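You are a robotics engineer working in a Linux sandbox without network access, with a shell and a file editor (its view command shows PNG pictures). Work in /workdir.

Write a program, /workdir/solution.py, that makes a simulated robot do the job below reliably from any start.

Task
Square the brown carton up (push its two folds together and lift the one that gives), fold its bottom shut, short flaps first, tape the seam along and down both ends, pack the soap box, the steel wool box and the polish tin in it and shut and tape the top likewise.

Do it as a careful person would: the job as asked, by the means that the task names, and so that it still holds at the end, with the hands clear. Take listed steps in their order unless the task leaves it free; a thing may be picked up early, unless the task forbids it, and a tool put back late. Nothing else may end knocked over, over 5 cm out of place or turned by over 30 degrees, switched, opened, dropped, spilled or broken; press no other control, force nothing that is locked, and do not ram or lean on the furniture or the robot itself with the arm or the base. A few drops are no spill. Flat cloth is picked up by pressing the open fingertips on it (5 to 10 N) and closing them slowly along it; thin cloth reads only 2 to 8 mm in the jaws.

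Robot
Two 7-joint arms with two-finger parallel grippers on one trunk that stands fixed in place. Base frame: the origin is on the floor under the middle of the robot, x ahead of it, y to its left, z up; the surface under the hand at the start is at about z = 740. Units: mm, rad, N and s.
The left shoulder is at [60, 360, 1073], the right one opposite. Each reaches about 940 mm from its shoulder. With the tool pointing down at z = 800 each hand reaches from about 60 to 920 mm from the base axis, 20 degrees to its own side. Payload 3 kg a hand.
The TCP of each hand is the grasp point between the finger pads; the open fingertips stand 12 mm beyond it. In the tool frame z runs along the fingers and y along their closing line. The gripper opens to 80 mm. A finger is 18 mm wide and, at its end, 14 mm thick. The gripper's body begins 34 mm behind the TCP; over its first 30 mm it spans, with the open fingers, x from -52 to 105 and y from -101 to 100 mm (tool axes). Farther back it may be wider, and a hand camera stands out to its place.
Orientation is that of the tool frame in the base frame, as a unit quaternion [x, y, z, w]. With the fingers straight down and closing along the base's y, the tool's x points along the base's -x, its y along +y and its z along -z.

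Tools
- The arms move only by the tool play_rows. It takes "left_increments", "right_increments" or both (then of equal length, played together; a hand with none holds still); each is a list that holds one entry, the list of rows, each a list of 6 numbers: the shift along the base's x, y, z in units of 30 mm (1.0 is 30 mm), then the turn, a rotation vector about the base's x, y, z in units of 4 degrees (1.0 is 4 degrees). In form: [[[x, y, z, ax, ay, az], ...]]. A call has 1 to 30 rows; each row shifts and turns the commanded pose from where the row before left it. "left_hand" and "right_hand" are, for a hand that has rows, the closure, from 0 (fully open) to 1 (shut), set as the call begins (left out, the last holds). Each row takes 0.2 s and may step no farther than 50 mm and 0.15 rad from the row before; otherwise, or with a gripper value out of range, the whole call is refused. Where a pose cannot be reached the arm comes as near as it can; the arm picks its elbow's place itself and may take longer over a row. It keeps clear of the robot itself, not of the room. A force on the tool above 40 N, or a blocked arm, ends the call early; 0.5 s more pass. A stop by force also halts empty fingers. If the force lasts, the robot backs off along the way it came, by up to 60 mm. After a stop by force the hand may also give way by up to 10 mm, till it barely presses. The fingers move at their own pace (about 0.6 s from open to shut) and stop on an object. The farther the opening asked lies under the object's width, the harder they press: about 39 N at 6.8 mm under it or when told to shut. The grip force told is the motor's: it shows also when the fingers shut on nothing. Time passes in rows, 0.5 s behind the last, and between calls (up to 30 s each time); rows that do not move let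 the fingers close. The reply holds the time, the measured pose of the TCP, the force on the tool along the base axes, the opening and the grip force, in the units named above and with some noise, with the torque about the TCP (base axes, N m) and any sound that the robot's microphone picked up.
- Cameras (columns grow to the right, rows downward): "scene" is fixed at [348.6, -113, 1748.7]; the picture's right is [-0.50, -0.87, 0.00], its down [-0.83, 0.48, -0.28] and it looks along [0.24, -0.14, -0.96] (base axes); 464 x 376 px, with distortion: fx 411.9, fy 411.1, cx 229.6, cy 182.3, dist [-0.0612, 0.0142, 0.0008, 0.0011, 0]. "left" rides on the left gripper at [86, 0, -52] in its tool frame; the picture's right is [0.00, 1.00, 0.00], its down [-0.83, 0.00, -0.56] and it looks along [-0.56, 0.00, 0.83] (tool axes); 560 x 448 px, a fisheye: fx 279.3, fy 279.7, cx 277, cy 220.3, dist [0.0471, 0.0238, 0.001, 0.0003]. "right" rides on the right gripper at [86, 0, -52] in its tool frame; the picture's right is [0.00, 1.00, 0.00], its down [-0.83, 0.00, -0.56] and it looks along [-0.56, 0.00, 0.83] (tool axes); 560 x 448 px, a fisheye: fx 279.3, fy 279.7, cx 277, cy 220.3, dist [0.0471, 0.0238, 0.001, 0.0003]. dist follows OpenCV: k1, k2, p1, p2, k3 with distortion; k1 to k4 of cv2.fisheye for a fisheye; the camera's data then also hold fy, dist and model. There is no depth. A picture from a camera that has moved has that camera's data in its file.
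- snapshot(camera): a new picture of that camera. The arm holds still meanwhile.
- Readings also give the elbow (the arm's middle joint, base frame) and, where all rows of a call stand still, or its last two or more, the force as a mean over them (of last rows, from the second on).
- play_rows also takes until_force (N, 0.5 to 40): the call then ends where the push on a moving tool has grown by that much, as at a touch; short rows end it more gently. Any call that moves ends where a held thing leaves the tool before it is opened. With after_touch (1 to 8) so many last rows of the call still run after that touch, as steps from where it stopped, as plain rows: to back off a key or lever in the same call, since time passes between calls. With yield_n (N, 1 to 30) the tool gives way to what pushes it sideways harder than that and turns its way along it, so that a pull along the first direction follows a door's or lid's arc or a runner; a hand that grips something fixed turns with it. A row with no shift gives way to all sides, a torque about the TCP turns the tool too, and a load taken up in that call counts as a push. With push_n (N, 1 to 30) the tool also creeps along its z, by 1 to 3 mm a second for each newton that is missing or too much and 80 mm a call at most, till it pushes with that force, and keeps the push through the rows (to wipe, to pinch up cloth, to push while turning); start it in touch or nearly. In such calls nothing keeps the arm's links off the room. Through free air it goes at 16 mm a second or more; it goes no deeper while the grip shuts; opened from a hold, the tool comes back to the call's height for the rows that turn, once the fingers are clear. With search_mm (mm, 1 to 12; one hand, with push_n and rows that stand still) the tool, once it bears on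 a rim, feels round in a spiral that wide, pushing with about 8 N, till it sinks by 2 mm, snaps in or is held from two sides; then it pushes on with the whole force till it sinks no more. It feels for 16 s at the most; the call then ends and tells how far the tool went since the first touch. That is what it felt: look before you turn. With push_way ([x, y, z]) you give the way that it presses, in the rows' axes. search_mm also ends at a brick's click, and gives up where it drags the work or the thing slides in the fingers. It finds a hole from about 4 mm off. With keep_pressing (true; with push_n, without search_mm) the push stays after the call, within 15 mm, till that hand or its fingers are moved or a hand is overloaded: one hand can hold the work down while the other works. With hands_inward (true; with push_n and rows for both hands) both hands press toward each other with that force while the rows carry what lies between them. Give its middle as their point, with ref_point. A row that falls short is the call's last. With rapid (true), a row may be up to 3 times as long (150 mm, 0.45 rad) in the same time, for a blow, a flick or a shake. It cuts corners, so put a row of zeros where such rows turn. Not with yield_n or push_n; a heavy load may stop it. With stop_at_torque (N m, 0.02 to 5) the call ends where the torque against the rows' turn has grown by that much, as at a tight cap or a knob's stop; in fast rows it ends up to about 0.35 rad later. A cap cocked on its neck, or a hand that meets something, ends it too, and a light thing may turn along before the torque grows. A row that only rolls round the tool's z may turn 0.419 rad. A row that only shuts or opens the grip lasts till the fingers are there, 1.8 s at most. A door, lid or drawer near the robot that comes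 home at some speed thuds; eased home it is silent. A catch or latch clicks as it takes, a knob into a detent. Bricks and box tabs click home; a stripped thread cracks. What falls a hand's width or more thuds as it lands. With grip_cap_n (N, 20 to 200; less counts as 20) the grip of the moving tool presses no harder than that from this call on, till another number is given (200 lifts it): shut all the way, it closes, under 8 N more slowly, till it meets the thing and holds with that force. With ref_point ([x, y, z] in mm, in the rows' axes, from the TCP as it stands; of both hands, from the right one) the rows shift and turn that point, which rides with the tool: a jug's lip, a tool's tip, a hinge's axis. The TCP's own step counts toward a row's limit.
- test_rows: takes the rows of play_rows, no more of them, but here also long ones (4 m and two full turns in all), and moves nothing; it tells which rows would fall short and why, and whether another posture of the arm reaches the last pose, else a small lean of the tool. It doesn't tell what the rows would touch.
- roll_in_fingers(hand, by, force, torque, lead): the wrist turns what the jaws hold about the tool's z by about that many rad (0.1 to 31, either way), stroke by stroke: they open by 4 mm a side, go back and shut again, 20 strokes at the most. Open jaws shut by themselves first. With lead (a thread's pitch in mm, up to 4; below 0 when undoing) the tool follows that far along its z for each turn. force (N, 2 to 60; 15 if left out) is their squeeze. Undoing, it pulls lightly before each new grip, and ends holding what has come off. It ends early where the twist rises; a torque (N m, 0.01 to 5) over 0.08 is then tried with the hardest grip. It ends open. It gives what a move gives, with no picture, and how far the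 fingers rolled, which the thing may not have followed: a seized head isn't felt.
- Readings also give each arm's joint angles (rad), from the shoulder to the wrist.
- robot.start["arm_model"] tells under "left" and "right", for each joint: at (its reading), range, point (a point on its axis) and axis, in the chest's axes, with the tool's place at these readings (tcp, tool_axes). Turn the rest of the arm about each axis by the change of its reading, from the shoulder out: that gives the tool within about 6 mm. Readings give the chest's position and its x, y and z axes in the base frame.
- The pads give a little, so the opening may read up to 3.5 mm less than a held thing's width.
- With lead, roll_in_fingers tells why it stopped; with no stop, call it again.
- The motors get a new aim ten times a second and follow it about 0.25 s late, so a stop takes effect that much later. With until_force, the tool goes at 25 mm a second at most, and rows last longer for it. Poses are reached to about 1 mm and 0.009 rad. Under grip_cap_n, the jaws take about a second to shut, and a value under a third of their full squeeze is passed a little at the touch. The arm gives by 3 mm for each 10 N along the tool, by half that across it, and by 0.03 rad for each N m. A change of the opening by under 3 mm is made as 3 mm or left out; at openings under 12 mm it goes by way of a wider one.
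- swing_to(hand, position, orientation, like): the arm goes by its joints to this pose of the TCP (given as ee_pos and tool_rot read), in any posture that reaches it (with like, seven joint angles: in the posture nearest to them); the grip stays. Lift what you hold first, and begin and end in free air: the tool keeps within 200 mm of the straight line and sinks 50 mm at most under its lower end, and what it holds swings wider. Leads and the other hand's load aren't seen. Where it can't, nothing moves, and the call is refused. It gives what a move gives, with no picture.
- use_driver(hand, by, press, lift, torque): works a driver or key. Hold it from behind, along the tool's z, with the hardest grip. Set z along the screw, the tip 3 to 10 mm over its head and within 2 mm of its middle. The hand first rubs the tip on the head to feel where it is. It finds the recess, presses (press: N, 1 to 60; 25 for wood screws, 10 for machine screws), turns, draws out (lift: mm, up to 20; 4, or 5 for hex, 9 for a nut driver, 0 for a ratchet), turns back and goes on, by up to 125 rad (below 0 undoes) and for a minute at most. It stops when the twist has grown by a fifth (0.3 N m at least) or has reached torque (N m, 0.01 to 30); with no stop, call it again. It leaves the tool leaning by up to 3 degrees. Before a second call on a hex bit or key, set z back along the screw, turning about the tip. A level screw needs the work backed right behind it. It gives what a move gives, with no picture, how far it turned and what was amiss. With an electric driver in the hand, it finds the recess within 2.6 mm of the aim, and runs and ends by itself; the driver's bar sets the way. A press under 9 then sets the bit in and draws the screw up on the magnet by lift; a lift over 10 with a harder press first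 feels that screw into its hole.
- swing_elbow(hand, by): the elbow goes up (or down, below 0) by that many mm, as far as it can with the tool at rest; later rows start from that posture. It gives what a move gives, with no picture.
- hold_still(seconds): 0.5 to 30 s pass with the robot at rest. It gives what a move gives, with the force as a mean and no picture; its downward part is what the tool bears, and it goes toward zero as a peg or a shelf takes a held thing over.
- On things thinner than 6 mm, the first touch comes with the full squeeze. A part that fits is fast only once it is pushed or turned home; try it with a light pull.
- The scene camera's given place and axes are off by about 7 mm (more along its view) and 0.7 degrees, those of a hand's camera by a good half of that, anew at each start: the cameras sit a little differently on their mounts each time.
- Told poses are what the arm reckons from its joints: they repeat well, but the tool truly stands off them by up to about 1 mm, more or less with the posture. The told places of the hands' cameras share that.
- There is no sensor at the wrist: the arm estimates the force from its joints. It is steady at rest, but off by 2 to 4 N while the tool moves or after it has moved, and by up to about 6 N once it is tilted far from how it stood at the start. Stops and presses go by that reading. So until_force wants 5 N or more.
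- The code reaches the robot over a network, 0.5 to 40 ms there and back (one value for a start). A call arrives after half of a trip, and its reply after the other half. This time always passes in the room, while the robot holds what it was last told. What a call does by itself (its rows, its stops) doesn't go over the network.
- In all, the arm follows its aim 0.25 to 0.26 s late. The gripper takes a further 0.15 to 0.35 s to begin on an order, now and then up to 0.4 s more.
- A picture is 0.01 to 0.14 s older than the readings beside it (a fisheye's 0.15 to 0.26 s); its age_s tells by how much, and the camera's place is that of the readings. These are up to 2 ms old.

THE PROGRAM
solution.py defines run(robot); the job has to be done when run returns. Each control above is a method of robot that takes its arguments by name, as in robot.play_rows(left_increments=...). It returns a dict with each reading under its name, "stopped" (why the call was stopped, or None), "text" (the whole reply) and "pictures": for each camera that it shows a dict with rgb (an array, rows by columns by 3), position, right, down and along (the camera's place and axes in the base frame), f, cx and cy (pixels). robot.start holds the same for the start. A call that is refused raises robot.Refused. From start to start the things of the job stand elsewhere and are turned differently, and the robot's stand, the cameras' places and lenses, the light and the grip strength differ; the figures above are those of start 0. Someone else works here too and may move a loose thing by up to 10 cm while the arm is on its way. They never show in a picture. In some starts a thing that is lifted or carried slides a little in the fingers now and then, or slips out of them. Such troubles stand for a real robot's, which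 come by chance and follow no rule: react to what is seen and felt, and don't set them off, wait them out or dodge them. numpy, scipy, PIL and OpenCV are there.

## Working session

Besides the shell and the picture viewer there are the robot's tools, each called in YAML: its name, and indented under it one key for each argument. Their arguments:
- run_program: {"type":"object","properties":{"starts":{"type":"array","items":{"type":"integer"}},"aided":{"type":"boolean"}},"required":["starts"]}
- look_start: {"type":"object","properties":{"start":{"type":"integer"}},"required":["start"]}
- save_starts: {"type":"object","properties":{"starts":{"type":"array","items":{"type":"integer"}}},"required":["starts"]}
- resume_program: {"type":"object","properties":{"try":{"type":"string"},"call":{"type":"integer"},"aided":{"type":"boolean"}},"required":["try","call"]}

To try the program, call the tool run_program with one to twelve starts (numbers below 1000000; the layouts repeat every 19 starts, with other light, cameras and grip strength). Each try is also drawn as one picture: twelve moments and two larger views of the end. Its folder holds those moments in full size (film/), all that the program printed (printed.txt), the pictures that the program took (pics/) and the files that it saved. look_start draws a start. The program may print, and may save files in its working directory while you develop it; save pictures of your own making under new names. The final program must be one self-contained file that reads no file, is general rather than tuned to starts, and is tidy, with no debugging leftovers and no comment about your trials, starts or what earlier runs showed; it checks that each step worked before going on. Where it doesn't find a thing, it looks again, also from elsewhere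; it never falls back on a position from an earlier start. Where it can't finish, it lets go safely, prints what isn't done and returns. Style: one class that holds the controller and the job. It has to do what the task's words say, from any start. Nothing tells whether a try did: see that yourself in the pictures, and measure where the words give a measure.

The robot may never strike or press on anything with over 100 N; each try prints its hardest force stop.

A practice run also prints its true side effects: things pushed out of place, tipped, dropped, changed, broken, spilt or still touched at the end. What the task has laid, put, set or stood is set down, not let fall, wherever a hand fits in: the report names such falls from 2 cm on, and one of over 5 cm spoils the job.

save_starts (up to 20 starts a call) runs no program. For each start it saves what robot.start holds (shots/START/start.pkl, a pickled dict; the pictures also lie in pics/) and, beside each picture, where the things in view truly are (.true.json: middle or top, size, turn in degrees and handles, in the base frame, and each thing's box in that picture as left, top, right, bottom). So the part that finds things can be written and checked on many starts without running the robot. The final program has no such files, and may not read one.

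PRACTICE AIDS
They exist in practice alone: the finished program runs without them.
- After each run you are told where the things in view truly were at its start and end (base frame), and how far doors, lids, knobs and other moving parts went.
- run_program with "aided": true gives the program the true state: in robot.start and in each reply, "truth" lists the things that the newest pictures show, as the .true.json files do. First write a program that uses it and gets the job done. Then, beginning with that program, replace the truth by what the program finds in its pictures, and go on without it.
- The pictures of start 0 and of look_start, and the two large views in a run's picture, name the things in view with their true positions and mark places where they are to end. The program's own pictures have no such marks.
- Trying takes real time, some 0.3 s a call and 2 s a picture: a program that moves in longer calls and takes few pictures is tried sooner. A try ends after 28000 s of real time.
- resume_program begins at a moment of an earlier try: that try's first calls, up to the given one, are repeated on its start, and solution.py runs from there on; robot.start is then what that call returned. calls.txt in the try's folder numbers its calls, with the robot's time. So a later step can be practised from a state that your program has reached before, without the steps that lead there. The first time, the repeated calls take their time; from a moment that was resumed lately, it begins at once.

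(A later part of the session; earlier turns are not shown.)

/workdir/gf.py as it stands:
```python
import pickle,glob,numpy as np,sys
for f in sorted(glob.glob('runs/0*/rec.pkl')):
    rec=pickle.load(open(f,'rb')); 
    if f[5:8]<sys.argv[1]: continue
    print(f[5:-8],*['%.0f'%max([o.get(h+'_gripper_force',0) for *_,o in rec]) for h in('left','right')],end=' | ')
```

run_program:
  starts: [37,5,1,10]
  aided: true

```text
start 37: the program ran to its end; ended at 757 s after 380 calls; force stops 0; side effects: none; picture: runs/044_start37/film.png
truly, at the start (base frame, mm): brown carton middle [421.0, -222.0, 742.0], turned -76.0 degrees; soap box middle [525.0, 120.0, 757.0], turned -98.0 degrees; brown carton inside top [378.0, -232.0, 818.0], turned -76.0 degrees; steel wool box middle [493.0, -12.0, 760.0], turned -25.0 degrees; polish tin middle [338.0, 95.0, 756.0], turned 177.0 degrees; brown carton back wall middle [457.0, -367.0, 751.0], turned to 178.0 degrees (shut 90.0, open 0.0); brown carton back bottom flap middle [370.0, -388.0, 751.0], turned to 0.0 degrees (shut 90.0, open 0.0); brown carton back top flap middle [543.0, -346.0, 751.0], turned to 0.0 degrees (shut 90.0, open 0.0); brown carton left wall middle [413.0, -187.0, 748.0], turned to 2.0 degrees (shut 90.0, open 0.0); brown carton front bottom flap middle [335.0, -243.0, 742.0], turned to 0.0 degrees (shut 90.0, open 0.0); brown carton front top flap middle [507.0, -201.0, 742.0], turned to 0.0 degrees (shut 90.0, open 0.0); brown carton left bottom flap middle [330.0, -208.0, 748.0], turned to 0.0 degrees (shut 90.0, open 0.0); brown carton left top flap middle [495.0, -167.0, 748.0], turned to 0.0 degrees (shut 90.0, open 0.0); red tape gun middle [524.0, -536.0,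 769.0], turned 10.0 degrees
truly, at the end (base frame, mm): brown carton middle [482.0, 80.0, 792.0], turned 15.0 degrees; brown carton left top flap middle [431.0, -13.0, 839.0], turned to 90.0 degrees (shut 90.0, open 0.0); brown carton front top flap middle [492.0, 43.0, 843.0], turned to 90.3 degrees (shut 90.0, open 0.0); brown carton back top flap middle [513.0, -32.0, 843.0], turned to 90.2 degrees (shut 90.0, open 0.0); brown carton left wall middle [394.0, -24.0, 792.0], turned to 89.4 degrees (shut 90.0, open 0.0); brown carton back wall middle [523.0, -68.0, 792.0], turned to 90.6 degrees (shut 90.0, open 0.0); brown carton right top flap middle [574.0, 24.0, 839.0], turned to 90.0 degrees (shut 90.0, open 0.0); orange cloth middle [713.0, 230.0, 766.0], its own corners [[787.0, 193.0, 743.0], [704.0, 277.0, 743.0], [616.0, 285.0, 743.0], [712.0, 106.0, 743.0]], 28% lying open; carton leaflet middle [780.0, -136.0, 873.0], turned -85.0 degrees
truly, parts that move: brown carton back wall turns from 90 (shut) to 0 (open) degrees: 178 at the start, 45 to 178 on the way, 90.6 at the end; brown carton back bottom flap turns from 90 (shut) to 0 (open) degrees: 0 at the start, 0 to 90.3 on the way, 90 at the end; brown carton back top flap turns from 90 (shut) to 0 (open) degrees: 0 at the start, -72.3 to 90.3 on the way, 90.2 at the end; brown carton left wall turns from 90 (shut) to 0 (open) degrees: 2 at the start, 2 to 135 on the way, 89.4 at the end; brown carton front bottom flap turns from 90 (shut) to 0 (open) degrees: 0 at the start, -2 to 90.3 on the way, 90 at the end; brown carton front top flap turns from 90 (shut) to 0 (open) degrees: 0 at the start, -73.1 to 90.3 on the way, 90.3 at the end; brown carton left bottom flap turns from 90 (shut) to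 0 (open) degrees: 0 at the start, 0 to 143.8 on the way, 89.7 at the end; brown carton left top flap turns from 90 (shut) to 0 (open) degrees: 0 at the start, -4.9 to 131.6 on the way, 90 at the end

start 5: the program ran to its end; ended at 772 s after 392 calls; force stops 0; side effects: none; picture: runs/044_start5/film.png
truly, at the start (base frame, mm): brown carton middle [458.0, -188.0, 742.0], turned -66.0 degrees; soap box middle [558.0, 33.0, 757.0], turned -25.0 degrees; brown carton inside top [417.0, -206.0, 818.0], turned -66.0 degrees; steel wool box middle [405.0, 148.0, 760.0], turned 173.0 degrees; polish tin middle [668.0, 81.0, 756.0], turned -11.0 degrees; brown carton back wall middle [518.0, -325.0, 751.0], turned to 178.0 degrees (shut 90.0, open 0.0); brown carton back bottom flap middle [437.0, -361.0, 751.0], turned to 0.0 degrees (shut 90.0, open 0.0); orange cloth middle [763.0, 230.0, 766.0], its own corners [[837.0, 193.0, 743.0], [753.0, 278.0, 743.0], [665.0, 285.0, 743.0], [762.0, 106.0, 743.0]], 28% lying open; brown carton front bottom flap middle [376.0, -224.0, 742.0], turned to 0.0 degrees (shut 90.0, open 0.0); brown carton left wall middle [444.0, -156.0, 748.0], turned to 2.0 degrees (shut 90.0, open 0.0); brown carton left bottom flap middle [366.0, -190.0, 748.0], turned to 0.0 degrees (shut 90.0, open 0.0); brown carton back top flap middle [600.0, -289.0, 751.0], turned to 0.0 degrees (shut 90.0, open 0.0); brown carton front top flap middle [539.0, -152.0, 742.0], turned to 0.0 degrees (shut 90.0, open 0.0); brown carton left top flap middle [521.0, -122.0, 748.0], turned to 0.0 degrees (shut 90.0, open 0.0); carton leaflet middle [781.0, -222.0, 873.0], turned -89.0 degrees; red tape gun middle [574.0, -536.0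, 769.0], turned 10.0 degrees
truly, at the end (base frame, mm): brown carton middle [475.0, 79.0, 792.0], turned 15.0 degrees; brown carton left top flap middle [425.0, -14.0, 839.0], turned to 90.0 degrees (shut 90.0, open 0.0); brown carton front top flap middle [485.0, 42.0, 843.0], turned to 90.3 degrees (shut 90.0, open 0.0); brown carton back top flap middle [507.0, -32.0, 843.0], turned to 90.2 degrees (shut 90.0, open 0.0); brown carton left wall middle [388.0, -24.0, 792.0], turned to 89.3 degrees (shut 90.0, open 0.0); brown carton back wall middle [517.0, -69.0, 792.0], turned to 90.7 degrees (shut 90.0, open 0.0); brown carton right top flap middle [567.0, 24.0, 839.0], turned to 90.0 degrees (shut 90.0, open 0.0); brown carton right wall middle [604.0, 34.0, 792.0], turned to 89.3 degrees (shut 90.0, open 0.0); carton leaflet middle [781.0, -222.0, 873.0], turned -89.0 degrees; orange cloth middle [763.0, 230.0, 766.0], its own corners [[837.0, 193.0, 743.0], [753.0, 278.0, 743.0], [665.0, 285.0, 743.0], [762.0, 106.0, 743.0]], 28% lying open
truly, parts that move: brown carton back wall turns from 90 (shut) to 0 (open) degrees: 178 at the start, 45 to 178 on the way, 90.7 at the end; brown carton back bottom flap turns from 90 (shut) to 0 (open) degrees: 0 at the start, 0 to 90.3 on the way, 90 at the end; brown carton front bottom flap turns from 90 (shut) to 0 (open) degrees: 0 at the start, -1.9 to 90.3 on the way, 90 at the end; brown carton left wall turns from 90 (shut) to 0 (open) degrees: 2 at the start, 2 to 135 on the way, 89.3 at the end; brown carton left bottom flap turns from 90 (shut) to 0 (open) degrees: 0 at the start, 0 to 144.7 on the way, 89.7 at the end; brown carton back top flap turns from 90 (shut) to 0 (open) degrees: 0 at the start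, -73.4 to 90.3 on the way, 90.2 at the end; brown carton front top flap turns from 90 (shut) to 0 (open) degrees: 0 at the start, -73.3 to 90.3 on the way, 90.3 at the end; brown carton left top flap turns from 90 (shut) to 0 (open) degrees: 0 at the start, -4.5 to 130.2 on the way, 90 at the end

start 1: the program ran to its end; ended at 989 s after 515 calls; force stops 0; side effects: none; picture: runs/044_start1/film.png
truly, at the start (base frame, mm): brown carton middle [638.0, -104.0, 742.0], turned -111.0 degrees; soap box middle [642.0, 129.0, 757.0], turned 114.0 degrees; brown carton inside top [596.0, -88.0, 818.0], turned -111.0 degrees; steel wool box middle [500.0, 129.0, 760.0], turned -99.0 degrees; polish tin middle [532.0, 297.0, 756.0], turned -150.0 degrees; brown carton back wall middle [585.0, -244.0, 751.0], turned to 178.0 degrees (shut 90.0, open 0.0); brown carton back top flap middle [668.0, -276.0, 751.0], turned to 0.0 degrees (shut 90.0, open 0.0); brown carton back bottom flap middle [502.0, -212.0, 751.0], turned to 0.0 degrees (shut 90.0, open 0.0); brown carton left wall middle [650.0, -71.0, 748.0], turned to 2.0 degrees (shut 90.0, open 0.0); brown carton front top flap middle [721.0, -135.0, 742.0], turned to 0.0 degrees (shut 90.0, open 0.0); brown carton front bottom flap middle [555.0, -72.0, 742.0], turned to 0.0 degrees (shut 90.0, open 0.0); brown carton left top flap middle [730.0, -101.0, 748.0], turned to 0.0 degrees (shut 90.0, open 0.0); brown carton left bottom flap middle [571.0, -41.0, 748.0], turned to 0.0 degrees (shut 90.0, open 0.0); red tape gun middle [674.0, -436.0, 769.0], turned 10.0 degrees; carton leaflet middle [959.0, -167.0, 873.0], turned -88.0 degrees; orange cloth middle [863.0, 330.0, 766.0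], its own corners [[937.0, 293.0, 743.0], [854.0, 377.0, 743.0], [766.0, 385.0, 743.0], [862.0, 206.0, 743.0]], 28% lying open
truly, at the end (base frame, mm): brown carton middle [515.0, 85.0, 792.0], turned 16.0 degrees; brown carton front top flap middle [526.0, 48.0, 843.0], turned to 90.3 degrees (shut 90.0, open 0.0); brown carton left top flap middle [466.0, -8.0, 839.0], turned to 90.0 degrees (shut 90.0, open 0.0); brown carton back top flap middle [548.0, -26.0, 843.0], turned to 90.2 degrees (shut 90.0, open 0.0); brown carton left wall middle [429.0, -19.0, 792.0], turned to 89.3 degrees (shut 90.0, open 0.0); brown carton back wall middle [559.0, -62.0, 792.0], turned to 90.7 degrees (shut 90.0, open 0.0); brown carton right top flap middle [608.0, 31.0, 839.0], turned to 90.0 degrees (shut 90.0, open 0.0)
truly, parts that move: brown carton back wall turns from 90 (shut) to 0 (open) degrees: 178 at the start, 45 to 178 on the way, 90.7 at the end; brown carton back top flap turns from 90 (shut) to 0 (open) degrees: 0 at the start, -73 to 90.3 on the way, 90.2 at the end; brown carton back bottom flap turns from 90 (shut) to 0 (open) degrees: 0 at the start, 0 to 90.3 on the way, 90.1 at the end; brown carton left wall turns from 90 (shut) to 0 (open) degrees: 2 at the start, 2 to 135 on the way, 89.3 at the end; brown carton front top flap turns from 90 (shut) to 0 (open) degrees: 0 at the start, -73.2 to 90.3 on the way, 90.3 at the end; brown carton front bottom flap turns from 90 (shut) to 0 (open) degrees: 0 at the start, -2 to 90.3 on the way, 90.1 at the end; brown carton left top flap turns from 90 (shut) to 0 (open) degrees: 0 at the start, -5.6 to 131.1 on the way, 90 at the end; brown carton left bottom flap turns from 90 (shut) to 0 (open) degrees: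 0 at the start, 0 to 144.9 on the way, 89.7 at the end

start 10: the program ran to its end; ended at 943 s after 573 calls; force stops 0; side effects: none; picture: runs/044_start10/film.png
truly, at the start (base frame, mm): brown carton middle [489.0, -182.0, 742.0], turned -96.0 degrees; soap box middle [697.0, 60.0, 757.0], turned -21.0 degrees; brown carton inside top [444.0, -178.0, 818.0], turned -96.0 degrees; steel wool box middle [422.0, 26.0, 760.0], turned 142.0 degrees; polish tin middle [509.0, 201.0, 756.0], turned -99.0 degrees; brown carton back bottom flap middle [385.0, -323.0, 751.0], turned to 0.0 degrees (shut 90.0, open 0.0); brown carton back wall middle [473.0, -332.0, 751.0], turned to 178.0 degrees (shut 90.0, open 0.0); brown carton back top flap middle [562.0, -341.0, 751.0], turned to 0.0 degrees (shut 90.0, open 0.0); brown carton front bottom flap middle [400.0, -173.0, 742.0], turned to 0.0 degrees (shut 90.0, open 0.0); brown carton left bottom flap middle [408.0, -139.0, 748.0], turned to 0.0 degrees (shut 90.0, open 0.0); orange cloth middle [763.0, 230.0, 766.0], its own corners [[837.0, 193.0, 743.0], [753.0, 278.0, 743.0], [665.0, 285.0, 743.0], [762.0, 106.0, 743.0]], 28% lying open; brown carton left wall middle [492.0, -148.0, 748.0], turned to 2.0 degrees (shut 90.0, open 0.0); brown carton front top flap middle [577.0, -191.0, 742.0], turned to 0.0 degrees (shut 90.0, open 0.0); brown carton left top flap middle [577.0, -156.0, 748.0], turned to 0.0 degrees (shut 90.0, open 0.0); red tape gun middle [574.0, -536.0, 769.0], turned 10.0 degrees
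truly, at the end (base frame, mm): brown carton middle [479.0, 82.0, 792.0], turned 15.0 degrees; steel wool box middle [577.0, 38.0, 767.0], turned 104.0 degrees; polish tin middle [495.0, 29.0, 759.0], turned -94.0 degrees; brown carton front top flap middle [487.0, 53.0, 866.0], turned to 53.1 degrees (shut 90.0, open 0.0); brown carton back top flap middle [513.0, -36.0, 866.0], turned to 53.0 degrees (shut 90.0, open 0.0); brown carton left top flap middle [429.0, -10.0, 841.0], turned to 87.6 degrees (shut 90.0, open 0.0); brown carton right top flap middle [571.0, 27.0, 841.0], turned to 87.6 degrees (shut 90.0, open 0.0); brown carton left wall middle [392.0, -21.0, 792.0], turned to 89.3 degrees (shut 90.0, open 0.0); brown carton back wall middle [521.0, -66.0, 792.0], turned to 90.7 degrees (shut 90.0, open 0.0); red tape gun middle [311.0, -268.0, 764.0], turned 24.0 degrees; brown carton front bottom flap middle [489.0, 46.0, 742.0], turned to 90.0 degrees (shut 90.0, open 0.0); brown carton back bottom flap middle [511.0, -29.0, 742.0], turned to 90.0 degrees (shut 90.0, open 0.0); brown carton right bottom flap middle [571.0, 27.0, 745.0], turned to 89.7 degrees (shut 90.0, open 0.0)
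truly, parts that move: brown carton back bottom flap turns from 90 (shut) to 0 (open) degrees: 0 at the start, 0 to 90.3 on the way, 90 at the end; brown carton back wall turns from 90 (shut) to 0 (open) degrees: 178 at the start, 45 to 178 on the way, 90.7 at the end; brown carton back top flap turns from 90 (shut) to 0 (open) degrees: 0 at the start, -73.8 to 90.3 on the way, 53 at the end; brown carton front bottom flap turns from 90 (shut) to 0 (open) degrees: 0 at the start, -1.9 to 90.3 on the way, 90 at the end; brown carton left bottom flap turns from 90 (shut) to 0 (open) degrees: 0 at the start, 0 to 140.6 on the way, 89.7 at the end; brown carton left wall turns from 90 (shut) to 0 (open) degrees: 2 at the start, 2 to 135 on the way, 89.3 at the end; brown carton front top flap turns from 90 (shut) to 0 (open) degrees: 0 at the start, -72.8 to 90.3 on the way, 53.1 at the end; brown carton left top flap turns from 90 (shut) to 0 (open) degrees: 0 at the start, -5.1 to 132.7 on the way, 87.6 at the end
```

```bash
cd /workdir; ./ll 044 "TROUBLE|FAILED|DONE|contrast|leant|fallen" 130; python3 sl.py 044; python3 gf.py 044
```

```text
## 1
TROUBLE stopped in row 8 (left hand): the held thing left the tool; the commanded pose is now the measured one
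 fallen polish tin [579.7 464.7 740. ] 165.0 [574.0, 469.0, 756.0] 0
TROUBLE stopped in row 4 (left hand): the held thing left the tool; the commanded pose is now the measured one
 fallen soap box [642.8 122.5 740. ] 113.59492415413652 [639.0, 128.0, 757.0] 0
 contrast 11 13 13 62 62 67 68 70 72 40 39 38 63 62 54 69 68 62
TROUBLE the soap box is not in the fingers
TROUBLE stopped in row 13 (left hand): the held thing left the tool; the commanded pose is now the measured one
 fallen polish tin [580.4 209. 740. ] 45.0 [578.0, 211.0, 756.0] 0
 contrast 10 11 13 65 66 70 70 73 73 41 39 40 64 64 69 68 69 62
== step 99 DONE t=989
## 10
 contrast 11 12 14 62 63 63 64 67 74 27 31 37 59 59 57 69 63 64
TROUBLE stopped in row 4 (left hand): the held thing left the tool; the commanded pose is now the measured one
 fallen steel wool box [433.4 349.4 740. ] 170.26779951491773 [431.0, 348.0, 760.0] 0
TROUBLE stopped in row 5 (right hand): the held thing left the tool; the commanded pose is now the measured one
TROUBLE the tape roll is nowhere to be seen
TROUBLE the tape roll is nowhere to be seen
TROUBLE the tape roll is nowhere to be seen
TROUBLE the tape roll is nowhere to be seen
TROUBLE the tape roll is nowhere to be seen
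TROUBLE the tape roll is nowhere to be seen
TROUBLE the tape roll is nowhere to be seen
TROUBLE the tape roll is nowhere to be seen
TROUBLE the tape roll is nowhere to be seen
TROUBLE the tape roll is nowhere to be seen
TROUBLE the tape roll is nowhere to be seen
FAILED the tape roll is nowhere to be seen
## 37
 contrast 14 15 16 63 64 65 64 66 70 28 33 37 60 70 71 70 68 68
 contrast 9 9 11 64 68 66 64 66 71 21 26 42 62 60 61 65 66 67
== step 99 DONE t=757
## 5
TROUBLE stopped in row 9 (right hand): the held thing left the tool; the commanded pose is now the measured one
 contrast 16 16 15 61 61 63 64 64 69 28 31 35 59 64 71 71 63 62
 contrast 9 9 11 63 60 63 61 68 72 20 22 30 62 57 65 67 61 62
== step 99 DONE t=772
044_start1 ['LOST polis@16 +3.4s w0 tilt0', 'LOST soap @48 +1.2s w23 tilt0', 'LOST polis@350 +4.4s w31 tilt0']
044_start10 ['LOST steel@255 +1.5s w42 tilt0']
044_start5 ['LOST red t@139 +2.7s w0 tilt0']
38 holds
044_start1 27 27 | 044_start10 44 44 | 044_start37 21 21 | 044_start5 25 26 | 
```

```bash
cd /workdir; cat parts; wc -l dev/*.py; cat dev/a_head.py dev/b_motion.py
```

```text
a_head b_motion c_see d_job
  127 dev/a_head.py
   89 dev/b_motion.py
  308 dev/c_see.py
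  539 dev/d_job.py
    7 dev/e1.py
   21 dev/e2.py
    7 dev/e3.py
   12 dev/e4.py
   86 dev/lib0.py
  107 dev/y_dev.py
    4 dev/z_final.py
    8 dev/z_run.py
 1315 total
"""Sets up a flat carton, tapes its bottom, packs three goods in it and tapes its top.

Lengths are in mm and angles in degrees. A pose is a pair (position, rotation matrix) in the base
frame. On the carton, `along` is the way of its long walls and `across` points to the left of that.
"""
import itertools
from collections import namedtuple
from contextlib import suppress

import cv2
import numpy as np
from scipy.optimize import least_squares, minimize
from scipy.spatial.transform import Rotation


def unit(v):
    return np.asarray(v, float) / np.linalg.norm(v)


def sin(deg):
    return np.sin(np.radians(deg))


def cos(deg):
    return np.cos(np.radians(deg))


def wrap(deg, period=360.0):
    return (deg + period / 2) % period - period / 2


def heading(deg):
    return np.array([cos(deg), sin(deg), 0.0])


def bearing(v):
    return np.degrees(np.arctan2(v[..., 1], v[..., 0]))


def turn(axis, deg):
    return Rotation.from_rotvec(unit(axis) * np.radians(deg)).as_matrix()


def ring(radius, height=0.0):
    return np.array([radius * heading(deg) + height * Z for deg in range(0, 360, 10)])


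def corners(half, height):
    return np.array(list(itertools.product((-1, 1), repeat=3))) * half + height * Z


def lattice(xs, ys, z):
    return np.stack(np.meshgrid(xs, ys, [z], indexing='ij'), -1)[:, :, 0].astype(float)


def tool(z, x):
    """The tool's rotation with the fingers along z and the camera on the side of x."""
    z = unit(z)
    x = unit(x - z * np.dot(x, z))
    return np.column_stack([x, np.cross(z, x), z])


def placed(point, rot, offset=(0, 0, 0)):
    """The pose that brings the fingertips' middle, or the tool's point at `offset` from it, to `point`."""
    return point - rot @ (TIP * Z + offset), rot


def shifted(pose, by):
    return pose[0] + by, pose[1]


X, Y, Z = np.eye(3)
TABLE = 740.0
TRIES = 4

# The robot: the side of each hand, how far the fingertips stand beyond the TCP, the arms' best
# posture, and the place and turn of the carton at which both arms get all round it.
HANDS = {'left': 1, 'right': -1}
TIP = 12.0
DOWN = tool(-Z, -X)
ELBOW_UP = [0.55, -0.3, 0.0, 2.45, 0.0, 0.97, -0.2]
HANDY_SPOT, HANDY_YAW = np.array([512.0, 10.0, TABLE]), 15.0
LEAN = 25.0

# The carton: half its inner length and width, its board, the heights of its walls and flaps.
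HALF_L, HALF_W, BOARD = 110.0, 75.0, 3.5
LONG_WALL, SHORT_WALL, FLAP = 101.0, 94.0, 76.0
HALF_TUBE = LONG_WALL / 2 + FLAP
STANCES = {'lying': turn(X, 90), 'bottom up': np.eye(3), 'on end': turn(Y, 90), 'upright': np.eye(3)}

# Its walls are `skew` off square; `flaps` are the bends of the far, near, left and right flap in work.
Carton = namedtuple('Carton', 'centre yaw stance skew flaps')
FLAT, OPEN, SHUT = 88.0, (0, 0, 0, 0), (90, 90, 90, 90)
SET = 0.585  # the share of a bend that a flap keeps

# The tape gun lying on its side, from under the middle of its roll; x runs from handle to nose.
GUN_HANDLE = np.array([-126.5, -24.0, 29.0])
GUN_GRIP = np.array([-72.5, -24.5, 29.0])
GUN_NOSE = np.array([114.0, -24.5, 0.0])
GUN_ROLLER = np.array([103.5, -58.0, 28.0])
HANDLE, ROLLER = 22.0, 12.0

GOODS = {'soap box': (90.0, 50.0, 34.0), 'steel wool box': (100.0, 52.0, 40.0), 'polish tin': (56.0, 56.0, 32.0)}

# Colours as seen against the table: hue, its tolerance, least and greatest saturation.
BROWN, BROWN_OR_TAPE = (-53, 14, 0.24, 0.55), (-56, 18, 0.2, 1.1)
YELLOW, BLUE, RED, GREY = (-82, 10, 0.6, 3), (132, 30, 0.3, 3), (-9, 17, 0.5, 3), (0, 181, -1, 0.14)

# What is found by its colour: the colour, and points that span the part which has it.
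LOOKS = {
    'flat carton': (BROWN, corners((HALF_L + HALF_W, HALF_TUBE, 5), 6)),
    'soap box': (YELLOW, corners((45, 25, 17), 17)),
    'steel wool box': (BLUE, corners((50, 26, 20), 20)),
    'polish tin': (RED, ring(25, 32)),
    'tape roll': (RED, ring(38, 53)),
    'gun handle': (RED, corners((65, 9, 12), 29)),
}

BORDER = np.array([(1, 0, 1), (0, 0, 1), (-1, 0, 1), (-1, 0, 0), (-1, 0, -1), (0, 0, -1), (1, 0, -1), (1, 0, 0)])
ACROSS = np.arange(-14, 15)
FAIR_MATCH, CLEAR_MATCH = 1.2, 1.45


class Trouble(Exception):
    """A step did not work."""


class Packer:
    """The controller and the job."""

    def __init__(self, robot):
        self.robot = robot
        self.readings = dict(robot.start)
        self.aim = {hand: self.pose(hand) for hand in HANDS}
        self.mounts = {camera: np.zeros(6) for camera in (*HANDS, 'scene')}
        self.spot = self.flat_spot = HANDY_SPOT
        self.carton = None
        self.places = {}
        self.aside = {}
        self.held = {}

    # ---------------------------------------------------------------- moving

    def pose(self, hand):
        return (np.array(self.readings[hand + '_ee_pos'], float),
                Rotation.from_quat(self.readings[hand + '_tool_rot']).as_matrix())

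    def width(self, hand):
        return self.readings[hand + '_width']

    def call(self, control, aim, **arguments):
        """Runs a control that should bring the hands to `aim`."""
        try:
            self.readings.update(control(**arguments))
        except self.robot.Refused as refusal:
            raise Trouble(refusal) from None
        if self.readings['stopped'] or 'out of reach' in self.readings['text']:
            self.aim = {hand: self.pose(hand) for hand in HANDS}
            raise Trouble(self.readings['stopped'] or 'a pose was out of reach')
        self.aim.update(aim)

    def play(self, path, grip=None, guard=None):
        """Plays one station a row. Both hands always get rows, so that a resting one keeps its push."""
        for first in range(0, len(path), 30):
            stations = [self.aim, *path[first:first + 30]]
            arguments = {hand + '_hand': float(np.clip(1 - width / 80, 0, 1)) for hand, width in (grip or {}).items()}
            if guard:
                arguments['until_force'] = guard
            for hand in HANDS:
                poses = [station[hand] for station in stations]
                arguments[hand + '_increments'] = [[
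                    np.r_[(p1 - p0) / 30, Rotation.from_matrix(r1 @ r0.T).as_rotvec(degrees=True) / 4].tolist()
                    for (p0, r0), (p1, r1) in zip(poses, poses[1:])]]
            self.call(self.robot.play_rows, stations[-1], **arguments)

    def move(self, *stations, step=45, twist=8.0, rest=1, grip=None, guard=None):
        """Goes through stations ({hand: pose}) at `step` mm and `twist` degrees a row at most.

        `grip` gives new openings. With `guard` it goes slowly, and a touch of that many N is a Trouble.
        """
        path, now = [], dict(self.aim)
        for station in stations:
            legs = {hand: (p - now[hand][0], Rotation.from_matrix(r @ now[hand][1].T).as_rotvec())
                    for hand, (p, r) in {**now, **station}.items()}
            rows = int(max(max(np.linalg.norm(d) / step, np.degrees(np.linalg.norm(w)) / twist)
                           for d, w in legs.values())) + 1
            path += [{hand: (now[hand][0] + d * t, Rotation.from_rotvec(w * t).as_matrix() @ now[hand][1])
                      for hand, (d, w) in legs.items()} for t in np.arange(1, rows + 1) / rows]
            now.update(station)
        self.play(path + [now] * rest, grip, guard)

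    def by(self, **shifts):
        """The station that lies at these shifts from the hands' present aims."""
        return {hand: shifted(self.aim[hand], shift) for hand, shift in shifts.items()}

    def grip(self, hand, width):
        self.move(rest=5, grip={hand: width})

    def wait(self, seconds):
        self.move(rest=5 * seconds)

    def settle(self, hand):
        """Brings the arm back to its elbow-up posture, from which it drifts while it works."""
        position, rot = self.aim[hand]
        self.call(self.robot.swing_to, {}, hand=hand, position=position.tolist(),
                  orientation=Rotation.from_matrix(rot).as_quat().tolist(), like=ELBOW_UP)

    def lookout(self, hand, height, aside=140, inward=40, ahead=-85):
        """A pose from which this hand's camera looks down on the work from the robot's side."""
        return self.spot + [ahead, aside * HANDS[hand], height], turn(Z, -inward * HANDS[hand]) @ DOWN

    def stand_by(self, height, hands=HANDS, **view):
        self.move({hand: self.lookout(hand, height, **view) for hand in hands}, grip={hand: 80 for hand in hands})
        for hand in hands:
            self.settle(hand)
```

```bash
cd /workdir; cat dev/c_see.py
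```

```text
    # ---------------------------------------------------------------- pictures

    def look(self, *cameras):
        """Takes pictures, by default with both hands."""
        return [self.develop(camera, self.robot.snapshot(camera=camera)['pictures'][camera])
                for camera in cameras or HANDS]

    def develop(self, camera, picture):
        """Adds the tint (log red/green, log blue/green, log brightness, less the table's) and the hands as boxes."""
        logs = np.log(cv2.GaussianBlur(np.asarray(picture['rgb'], np.float32), (0, 0), 0.8) + 12)
        tint = np.dstack([logs[..., 0] - logs[..., 1], logs[..., 2] - logs[..., 1], logs.mean(2)])
        pixels = tint[:300:4, 40:-40:4].reshape(-1, 3)
        pixels = pixels[pixels[:, 2] > np.percentile(pixels[:, 2], 80) - 0.7]
        table = np.array([0.02, -0.08, 0.0])
        for reach in (0.22, 0.14, 0.08, 0.06):
            alike = np.linalg.norm(pixels[:, :2] - table[:2], axis=1) < reach
            if alike.sum() > 50:
                table = np.median(pixels[alike], 0)
        hands = []
        for hand in HANDS:
            p, rot = self.pose(hand)
            finger = self.width(hand) / 2 + 16
            for centre, half in (((0, 0, -70), (33, 105, 38)), ((0, 0, -200), (52, 52, 92)),
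                                 ((0, finger, -11), (13, 19, 26)), ((0, -finger, -11), (13, 19, 26))):
                hands.append((p + rot @ centre, rot, np.array(half)))
        return {**picture, 'camera': camera, 'tint': (tint - table).astype(np.float32), 'hands': hands}

    def eye(self, picture, mounts=None):
        """The camera's pose, corrected for how it sits on its mount."""
        mount = (mounts or self.mounts)[picture['camera']]
        axes = np.column_stack([picture['right'], picture['down'], picture['along']])
        return picture['position'] + axes @ mount[:3], axes @ cv2.Rodrigues(np.radians(mount[3:]))[0]

    def project(self, picture, points, mounts=None):
        position, axes = self.eye(picture, mounts)
        x, y, z = np.moveaxis((points - position) @ axes, -1, 0)
        k = picture['dist']
        if picture['model'] == 'fisheye':
            radius = np.hypot(x, y) + 1e-9
            angle = np.arctan2(radius, z)
            scale = angle * np.polyval([*k[3::-1], 1], np.minimum(angle, 1.3) ** 2) / radius
        else:
            z = np.maximum(z, 1)
            scale = np.polyval([k[1], k[0], 1], np.minimum((x * x + y * y) / z ** 2, 1)) / z
        return np.stack([picture['f'] * scale * x + picture['cx'], picture['fy'] * scale * y + picture['cy']], -1)

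    def visible(self, picture, points, boxes=()):
        """Tells which points lie in the picture with no hand and no box (centre, axes, half size) before them."""
        position = self.eye(picture)[0]
        size = np.array(picture['tint'].shape[1::-1])
        off = self.project(picture, points) - size / 2
        seen = (np.abs(off) < size / 2 - 4).all(-1) & (np.linalg.norm(off, axis=-1) < 0.56 * size[0])
        short = 1 - 0.5 / np.linalg.norm(points - position, axis=-1)
        for centre, axes, half in [*boxes, *picture['hands']]:
            start, way = (position - centre) @ axes, (points - position) @ axes + 1e-9
            cuts = np.array([(-half - start) / way, (half - start) / way])
            enters, leaves = cuts.min(0).max(-1), cuts.max(0).min(-1)
            seen &= (enters > leaves) | (enters > short) | (leaves < 0)
        return seen

    @staticmethod
    def sample(picture, pixels):
        return cv2.remap(picture['tint'], pixels.astype(np.float32), None, cv2.INTER_LINEAR)

    def tint_at(self, picture, points):
        return self.sample(picture, self.project(picture, points))

    @staticmethod
    def coloured(tint, colour):
        hue, tolerance, least, most = colour
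        saturation = np.hypot(tint[..., 0], tint[..., 1])
        return (np.abs(wrap(bearing(tint) - hue)) < tolerance) & (saturation > least) & (saturation < most)

    # ---------------------------------------------------------------- finding things

    def sight(self, name, pictures, around=(600, 0, TABLE), reach=(400, 800)):
        """Fits a thing's outline to each patch of its colour. Returns the best (place, yaw), if one fits."""
        colour, shape = LOOKS[name]
        cell = max(reach) / 260
        top = around[2] + shape[:, 2].max()
        plane = lattice(*[np.arange(mid - half, mid + half, cell) for mid, half in zip(around, reach)], top)
        ways = ring(1).T
        size = cv2.contourArea(cv2.convexHull(shape[:, :2].astype(np.float32))) ** 0.5
        best, least = None, 3 + size / 20 + np.ptp(shape[:, 2]) / 10
        for picture, paler in itertools.product(pictures, (1, 0.72)):
            position = self.eye(picture)[0]
            mask = self.coloured(self.tint_at(picture, plane) * paler, colour).astype(np.uint8)
            for operation, width in ((cv2.MORPH_CLOSE, 9), (cv2.MORPH_OPEN, size / 10)):
                kernel = cv2.getStructuringElement(cv2.MORPH_ELLIPSE, (int(width / cell) | 1,) * 2)
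                mask = cv2.morphologyEx(mask, operation, kernel)

            def misfit(guess, extent):
                rays = shape @ turn(Z, guess[2]).T + [*guess[:2], around[2]] - position
                return ((position + rays * (top - position[2]) / rays[:, 2:]) @ ways).max(0) - extent

            for patch in cv2.findContours(mask, cv2.RETR_EXTERNAL, cv2.CHAIN_APPROX_SIMPLE)[0]:
                if not 0.6 < cv2.contourArea(cv2.convexHull(patch)) ** 0.5 * cell / size < 2:
                    continue
                seen = (plane[patch[:, 0, 1], patch[:, 0, 0]] @ ways).max(0)
                middle = 2 * (ways * seen).mean(1)[:2]
                guesses = [[*middle - 2 * (ways * misfit([*middle, yaw], seen)).mean(1)[:2], yaw] for yaw in range(0, 180, 15)]
                fit = least_squares(misfit, min(guesses, key=lambda guess: np.abs(misfit(guess, seen)).sum()),
                                    loss='soft_l1', args=[seen])
                if np.abs(fit.fun).mean() < least:
                    best, least = (np.array([*fit.x[:2], around[2]]), fit.x[2]), np.abs(fit.fun).mean()
        return best

    def find(self, name, hand):
        """Looks for a thing where it was last seen, then over the whole table from other places."""
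        found = name in self.places and self.sight(name, self.look(hand), self.places[name][0], (300, 300))
        for aside, inward, ahead in ((270, 0, -60), (300, -35, -20), (250, 35, -60), (280, 0, 50)):
            if not found:
                self.move(self.by(**{hand: (TABLE + 350 - self.aim[hand][0][2]) * Z}),
                          {hand: self.lookout(hand, 350, aside, inward, ahead)})
                found = self.sight(name, self.look(hand, 'scene'))
        if not found:
            raise Trouble(f'the {name} is nowhere to be seen')
        self.places[name] = found

    def find_fallen(self, name):
        """Finds a good that fell. It may rest on something: it lies at the height at which two views agree."""
        self.find(name, 'left')
        place, pictures = self.places[name][0], []
        for side in (-70, 70):
            self.move({'left': (place + [-10, side, 240], DOWN)})
            pictures += self.look('left')
        pairs = [[self.sight(name, [picture], place + rise * Z, (200, 200)) for picture in pictures] for rise in range(0, 45, 7)]
        self.places[name] = min(filter(all, pairs), key=lambda pair: np.linalg.norm(pair[0][0] - pair[1][0]),
                                default=[self.places[name]])[0]

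    def survey(self):
        """Finds the things and the table's free part, and chooses where to work and where the goods wait."""
        self.stand_by(350, aside=170, inward=0, ahead=-60)
        pictures = self.look()
        self.move({'left': self.lookout('left', 350, 380, 0, -40), 'right': self.lookout('right', 350, 310, 0, -40)})
        pictures += self.look(*HANDS, 'scene')
        self.places = {name: found for name in LOOKS if (found := self.sight(name, pictures))}
        for name in ('tape roll', 'gun handle', *GOODS):
            if name not in self.places:
                self.find(name, 'left' if name in GOODS else 'right')

        cells = lattice(np.arange(250, 850, 4), np.arange(-150, 750, 4), TABLE)
        seen, taken = np.zeros((2, *cells.shape[:2]), bool)
        for picture in pictures[0], pictures[2]:
            tint, visible = self.tint_at(picture, cells), self.visible(picture, cells)
            seen |= visible
            taken |= visible & ~(self.coloured(cv2.blur(tint, (3, 3)), GREY) & (tint[..., 2] > -0.9))
        count, labels = cv2.connectedComponents((seen & ~taken).astype(np.uint8), connectivity=4)
        if count < 2:
            raise Trouble('the table is not to be seen')
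        free = labels == np.bincount(labels[labels > 0]).argmax()
        edge = np.percentile(cells[free.argmax(0), 0, 0][free.any(0)], 20)
        self.spot = np.maximum(HANDY_SPOT, (edge + HALF_L) * X)
        self.flat_spot = np.maximum(self.spot - HALF_W * Y, [edge + HALF_TUBE + 28, self.places['tape roll'][0][1] + 375, 0])

        room = cv2.distanceTransform(np.pad(free, 1).astype(np.uint8), cv2.DIST_L2, 5)[1:-1, 1:-1] * 4
        spots = cells[(room > 68) & (cells[..., 0] > 435) & (cells[..., 1] > self.flat_spot[1] + 415)]
        chosen = []
        for _ in GOODS:
            if not len(spots):
                raise Trouble('there is no room to put the goods aside')
            chosen.append(spots[np.argmin(spots @ [0.3, 1, 0])])
            spots = spots[np.linalg.norm(spots - chosen[-1], axis=1) > 120]
        self.aside = min((dict(zip(GOODS, order)) for order in itertools.permutations(chosen)),
                         key=lambda aside: sum(np.square(aside[name] - self.places[name][0]).sum() for name in GOODS))

    # ---------------------------------------------------------------- measuring the carton

    @staticmethod
    def boards(carton):
        """The carton as boxes: the wall, the flap in work and the other flap of each side."""
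        parts = []
        for k, angle in enumerate(carton.flaps):
            middle, out, half, height = ((HALF_L * X, heading(-carton.skew), HALF_W, SHORT_WALL) if k < 2 else
                                         (HALF_W * heading(90 - carton.skew), Y, HALF_L, LONG_WALL))
            middle, out = (-1) ** k * (middle + out * BOARD / 2), (-1) ** k * out
            hinge = np.array([-out[1], out[0], 0])
            parts.append((middle, [hinge, out, Z], (half, BOARD / 2, height / 2)))
            for up, bend in ((Z, angle), (-Z, 90 if carton.stance == 'upright' else 0)):
                way, normal = up * cos(bend) - out * sin(bend), up * sin(bend) + out * cos(bend)
                parts.append((middle + (up * height + way * FLAP) / 2, [hinge, normal, way], (half - 3, BOARD / 2, FLAP / 2)))
        frame = turn(Z, carton.yaw) @ STANCES[carton.stance]
        boxes = [(frame @ centre, frame @ np.transpose(axes), np.array(half)) for centre, axes, half in parts]
        lowest = min(centre[2] - np.abs(axes[2]) @ half for centre, axes, half in boxes)
        return [(carton.centre + centre - lowest * Z, axes, half) for centre, axes, half in boxes]

    def silhouettes(self, pictures, carton):
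        """Draws the carton as each picture would show it, at half size."""
        outlines = np.array([centre + BORDER * half @ axes.T for centre, axes, half in self.boards(carton)])
        masks = np.zeros((len(pictures), *pictures[0]['tint'][::2, ::2, 0].shape), np.uint8)
        for picture, mask in zip(pictures, masks):
            for outline in (self.project(picture, outlines) * 8).astype(np.int32):
                cv2.fillPoly(mask, [outline], 1, shift=4)
        return masks

    def edges(self, pictures, models, only=range(12)):
        """Follows the visible edges of the first model (carton, cameras' mounts).

        Returns for points on them how strong an edge the pictures show at ACROSS pixels from there,
        and by how many pixels that way the same points lie in the other models.
        """
        boxes = self.boards(models[0][0])
        board, local = [], []
        for k, (axis, other), side, face in itertools.product(only, ((X, Z), (Z, X)), (-1, 1), (-Y, Y)):
            half = boxes[k][2]
            for place in np.linspace(-1, 1, int(half @ axis / 5))[1:-1]:
                point = (place * axis + side * other) * half
                board.append(k)
                local.append([point + face * half, point + face * half + axis, point + 6 * side * other])

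        def points(boards):
            centres, axes = (np.array([box[i] for box in boards])[board] for i in (0, 1))
            return centres + np.einsum('nij,nkj->kni', axes, local)

        here, onward, beyond = points(boxes)
        others = [(points(self.boards(carton))[0], mounts) for carton, mounts in models]
        joined = np.any([(np.abs((beyond - centre) @ axes) < half).all(1) for centre, axes, half in boxes], 0)
        strengths, shifts = [np.zeros((1, len(ACROSS)))], [np.zeros((1, len(models)))]
        for picture in pictures:
            seen = self.visible(picture, here, boxes) & ~joined
            if seen.any():
                pixels, further = self.project(picture, np.array([here[seen], onward[seen]]), models[0][1])
                normal = (further - pixels)[:, ::-1] * [1, -1] / np.linalg.norm(further - pixels, axis=1)[:, None]
                before, after = (self.sample(picture, pixels[:, None] + (ACROSS[:, None] + d) * normal[:, None])
                                 for d in (-0.7, 0.7))
                contrast = np.square((after - before) * [20, 20, 10]).sum(2)
                strengths.append(contrast / (contrast + 1))
                shifts.append(np.transpose([((self.project(picture, there[seen], mounts) - pixels) * normal).sum(1)
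                                            for there, mounts in others]))
        return np.vstack(strengths), np.vstack(shifts)[:, 1:]

    def fit(self, pictures, model, guess, spread):
        """Finds the numbers with which the model's edges lie on the pictures'. `spread` is how unsure each guess is."""
        numbers = np.array(guess, float)
        prior = np.diag(3 / np.square(spread))
        for widths in ((5, 3), (2, 1.5)):
            strength, shift = self.edges(pictures, [model(numbers + nudge) for nudge in [0, *np.eye(len(guess)) / 10]])
            slope, change = shift * 10, np.zeros(len(guess))
            for width in np.repeat(widths, 25):
                weight = strength * np.exp(-0.5 * ((ACROSS - (slope @ change)[:, None]) / width) ** 2)
                change = np.linalg.solve((slope.T * weight.sum(1)) @ slope + prior,
                                         slope.T @ (weight @ ACROSS) + prior @ (guess - numbers))
            numbers += change
        return numbers

    def support(self, pictures, carton, only=range(12)):
        """How clearly the pictures show these boards' edges."""
        strength, _ = self.edges(pictures, [(carton, None)], only)
        return (strength[:, np.abs(ACROSS) < 2].mean(1) - strength.mean(1)).sum() / (len(strength) + 20)

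    def measure(self, pictures, expected):
        """Fits the carton's silhouette, each open flap and then all edges. Returns it and how well it matches."""
        card = np.array([self.coloured(picture['tint'][::2, ::2], BROWN_OR_TAPE) for picture in pictures]) - 0.5
        loose = (2, 3, 0, 1) if expected.stance != 'lying' and min(expected.flaps) < 89 else ()

        def shaped(x, y, yaw, skew, *flaps):
            return Carton(np.array([x, y, TABLE]), expected.yaw + wrap(yaw - expected.yaw, 180), expected.stance, skew, flaps)

        def mismatch(place):
            return -card[self.silhouettes(pictures, shaped(*place, *expected.flaps)) > 0].sum()

        def refined(place):
            numbers = np.r_[place, expected.flaps]
            for flaps in ((), loose, loose):
                for k in flaps:
                    numbers[4 + k] = max(range(-66, 106, 3), key=lambda angle: 0.03 * (abs(angle - expected.flaps[k]) < 8)
                                         + self.support(pictures, shaped(*numbers[:4 + k], angle, *numbers[5 + k:]), [3 * k + 1]))
                numbers = self.fit(pictures, lambda tried: (shaped(*tried), None), numbers, [6, 6, 3, 3] + [6 if flaps else 0.05] * 4)
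            carton = shaped(*numbers)
            masks = self.silhouettes(pictures, carton)
            around = np.array([cv2.dilate(mask, np.ones((13, 13))) - mask for mask in masks])
            return carton, ((card * masks).sum() / (masks.sum() + 1) - (card * around).sum() / (around.sum() + 1)
                            + 2 * self.support(pictures, carton))

        simplex = np.vstack([np.zeros(4), np.diag([40, 40, 15, -8])]) + [*expected.centre[:2], expected.yaw, expected.skew]
        found = refined(simplex[0])
        for twist in (0, -45, 35):
            if found[1] < CLEAR_MATCH:
                search = minimize(mismatch, simplex[0], method='Nelder-Mead',
                                  options={'initial_simplex': simplex + [0, 0, twist, 0], 'xatol': 0.7, 'fatol': 20})
                found = max(found, refined(search.x), key=lambda fitted: fitted[1])
        return found

    def locate(self, **changes):
        """Checks that the carton has changed in these ways, and measures it."""
        expected = self.carton._replace(**changes)
        carton, match = self.measure(self.look(), expected)
        if match < FAIR_MATCH:
            self.stand_by(400, aside=240, inward=30)
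            carton, match = self.measure(self.look(), expected)
        if match < FAIR_MATCH:
            raise Trouble(f'the carton is not seen {expected.stance}')
        self.carton = carton

    def calibrate(self):
        """Learns how the cameras sit on the hands: however these turn, the flat carton must show in one place."""
        def model(numbers):
            carton = self.carton._replace(centre=np.r_[numbers[:2], TABLE], yaw=numbers[2], skew=numbers[3])
            return carton, {**self.mounts, 'left': numbers[4:10], 'right': numbers[10:]}

        pictures = []
        for aside, inward, ahead in ((150, -15, -85), (150, 90, 0), (140, 40, -85)):
            self.move({hand: shifted(self.lookout(hand, 260, aside, inward, ahead), self.carton.centre - self.spot)
                       for hand in HANDS})
            pictures += self.look()
        guess = np.r_[self.carton.centre[:2], self.carton.yaw, FLAT, np.zeros(12)]
        self.carton, self.mounts = model(self.fit(pictures, model, guess, [8, 8, 3, 1] + [4, 4, 5, 0.4, 0.4, 0.4] * 2))
```

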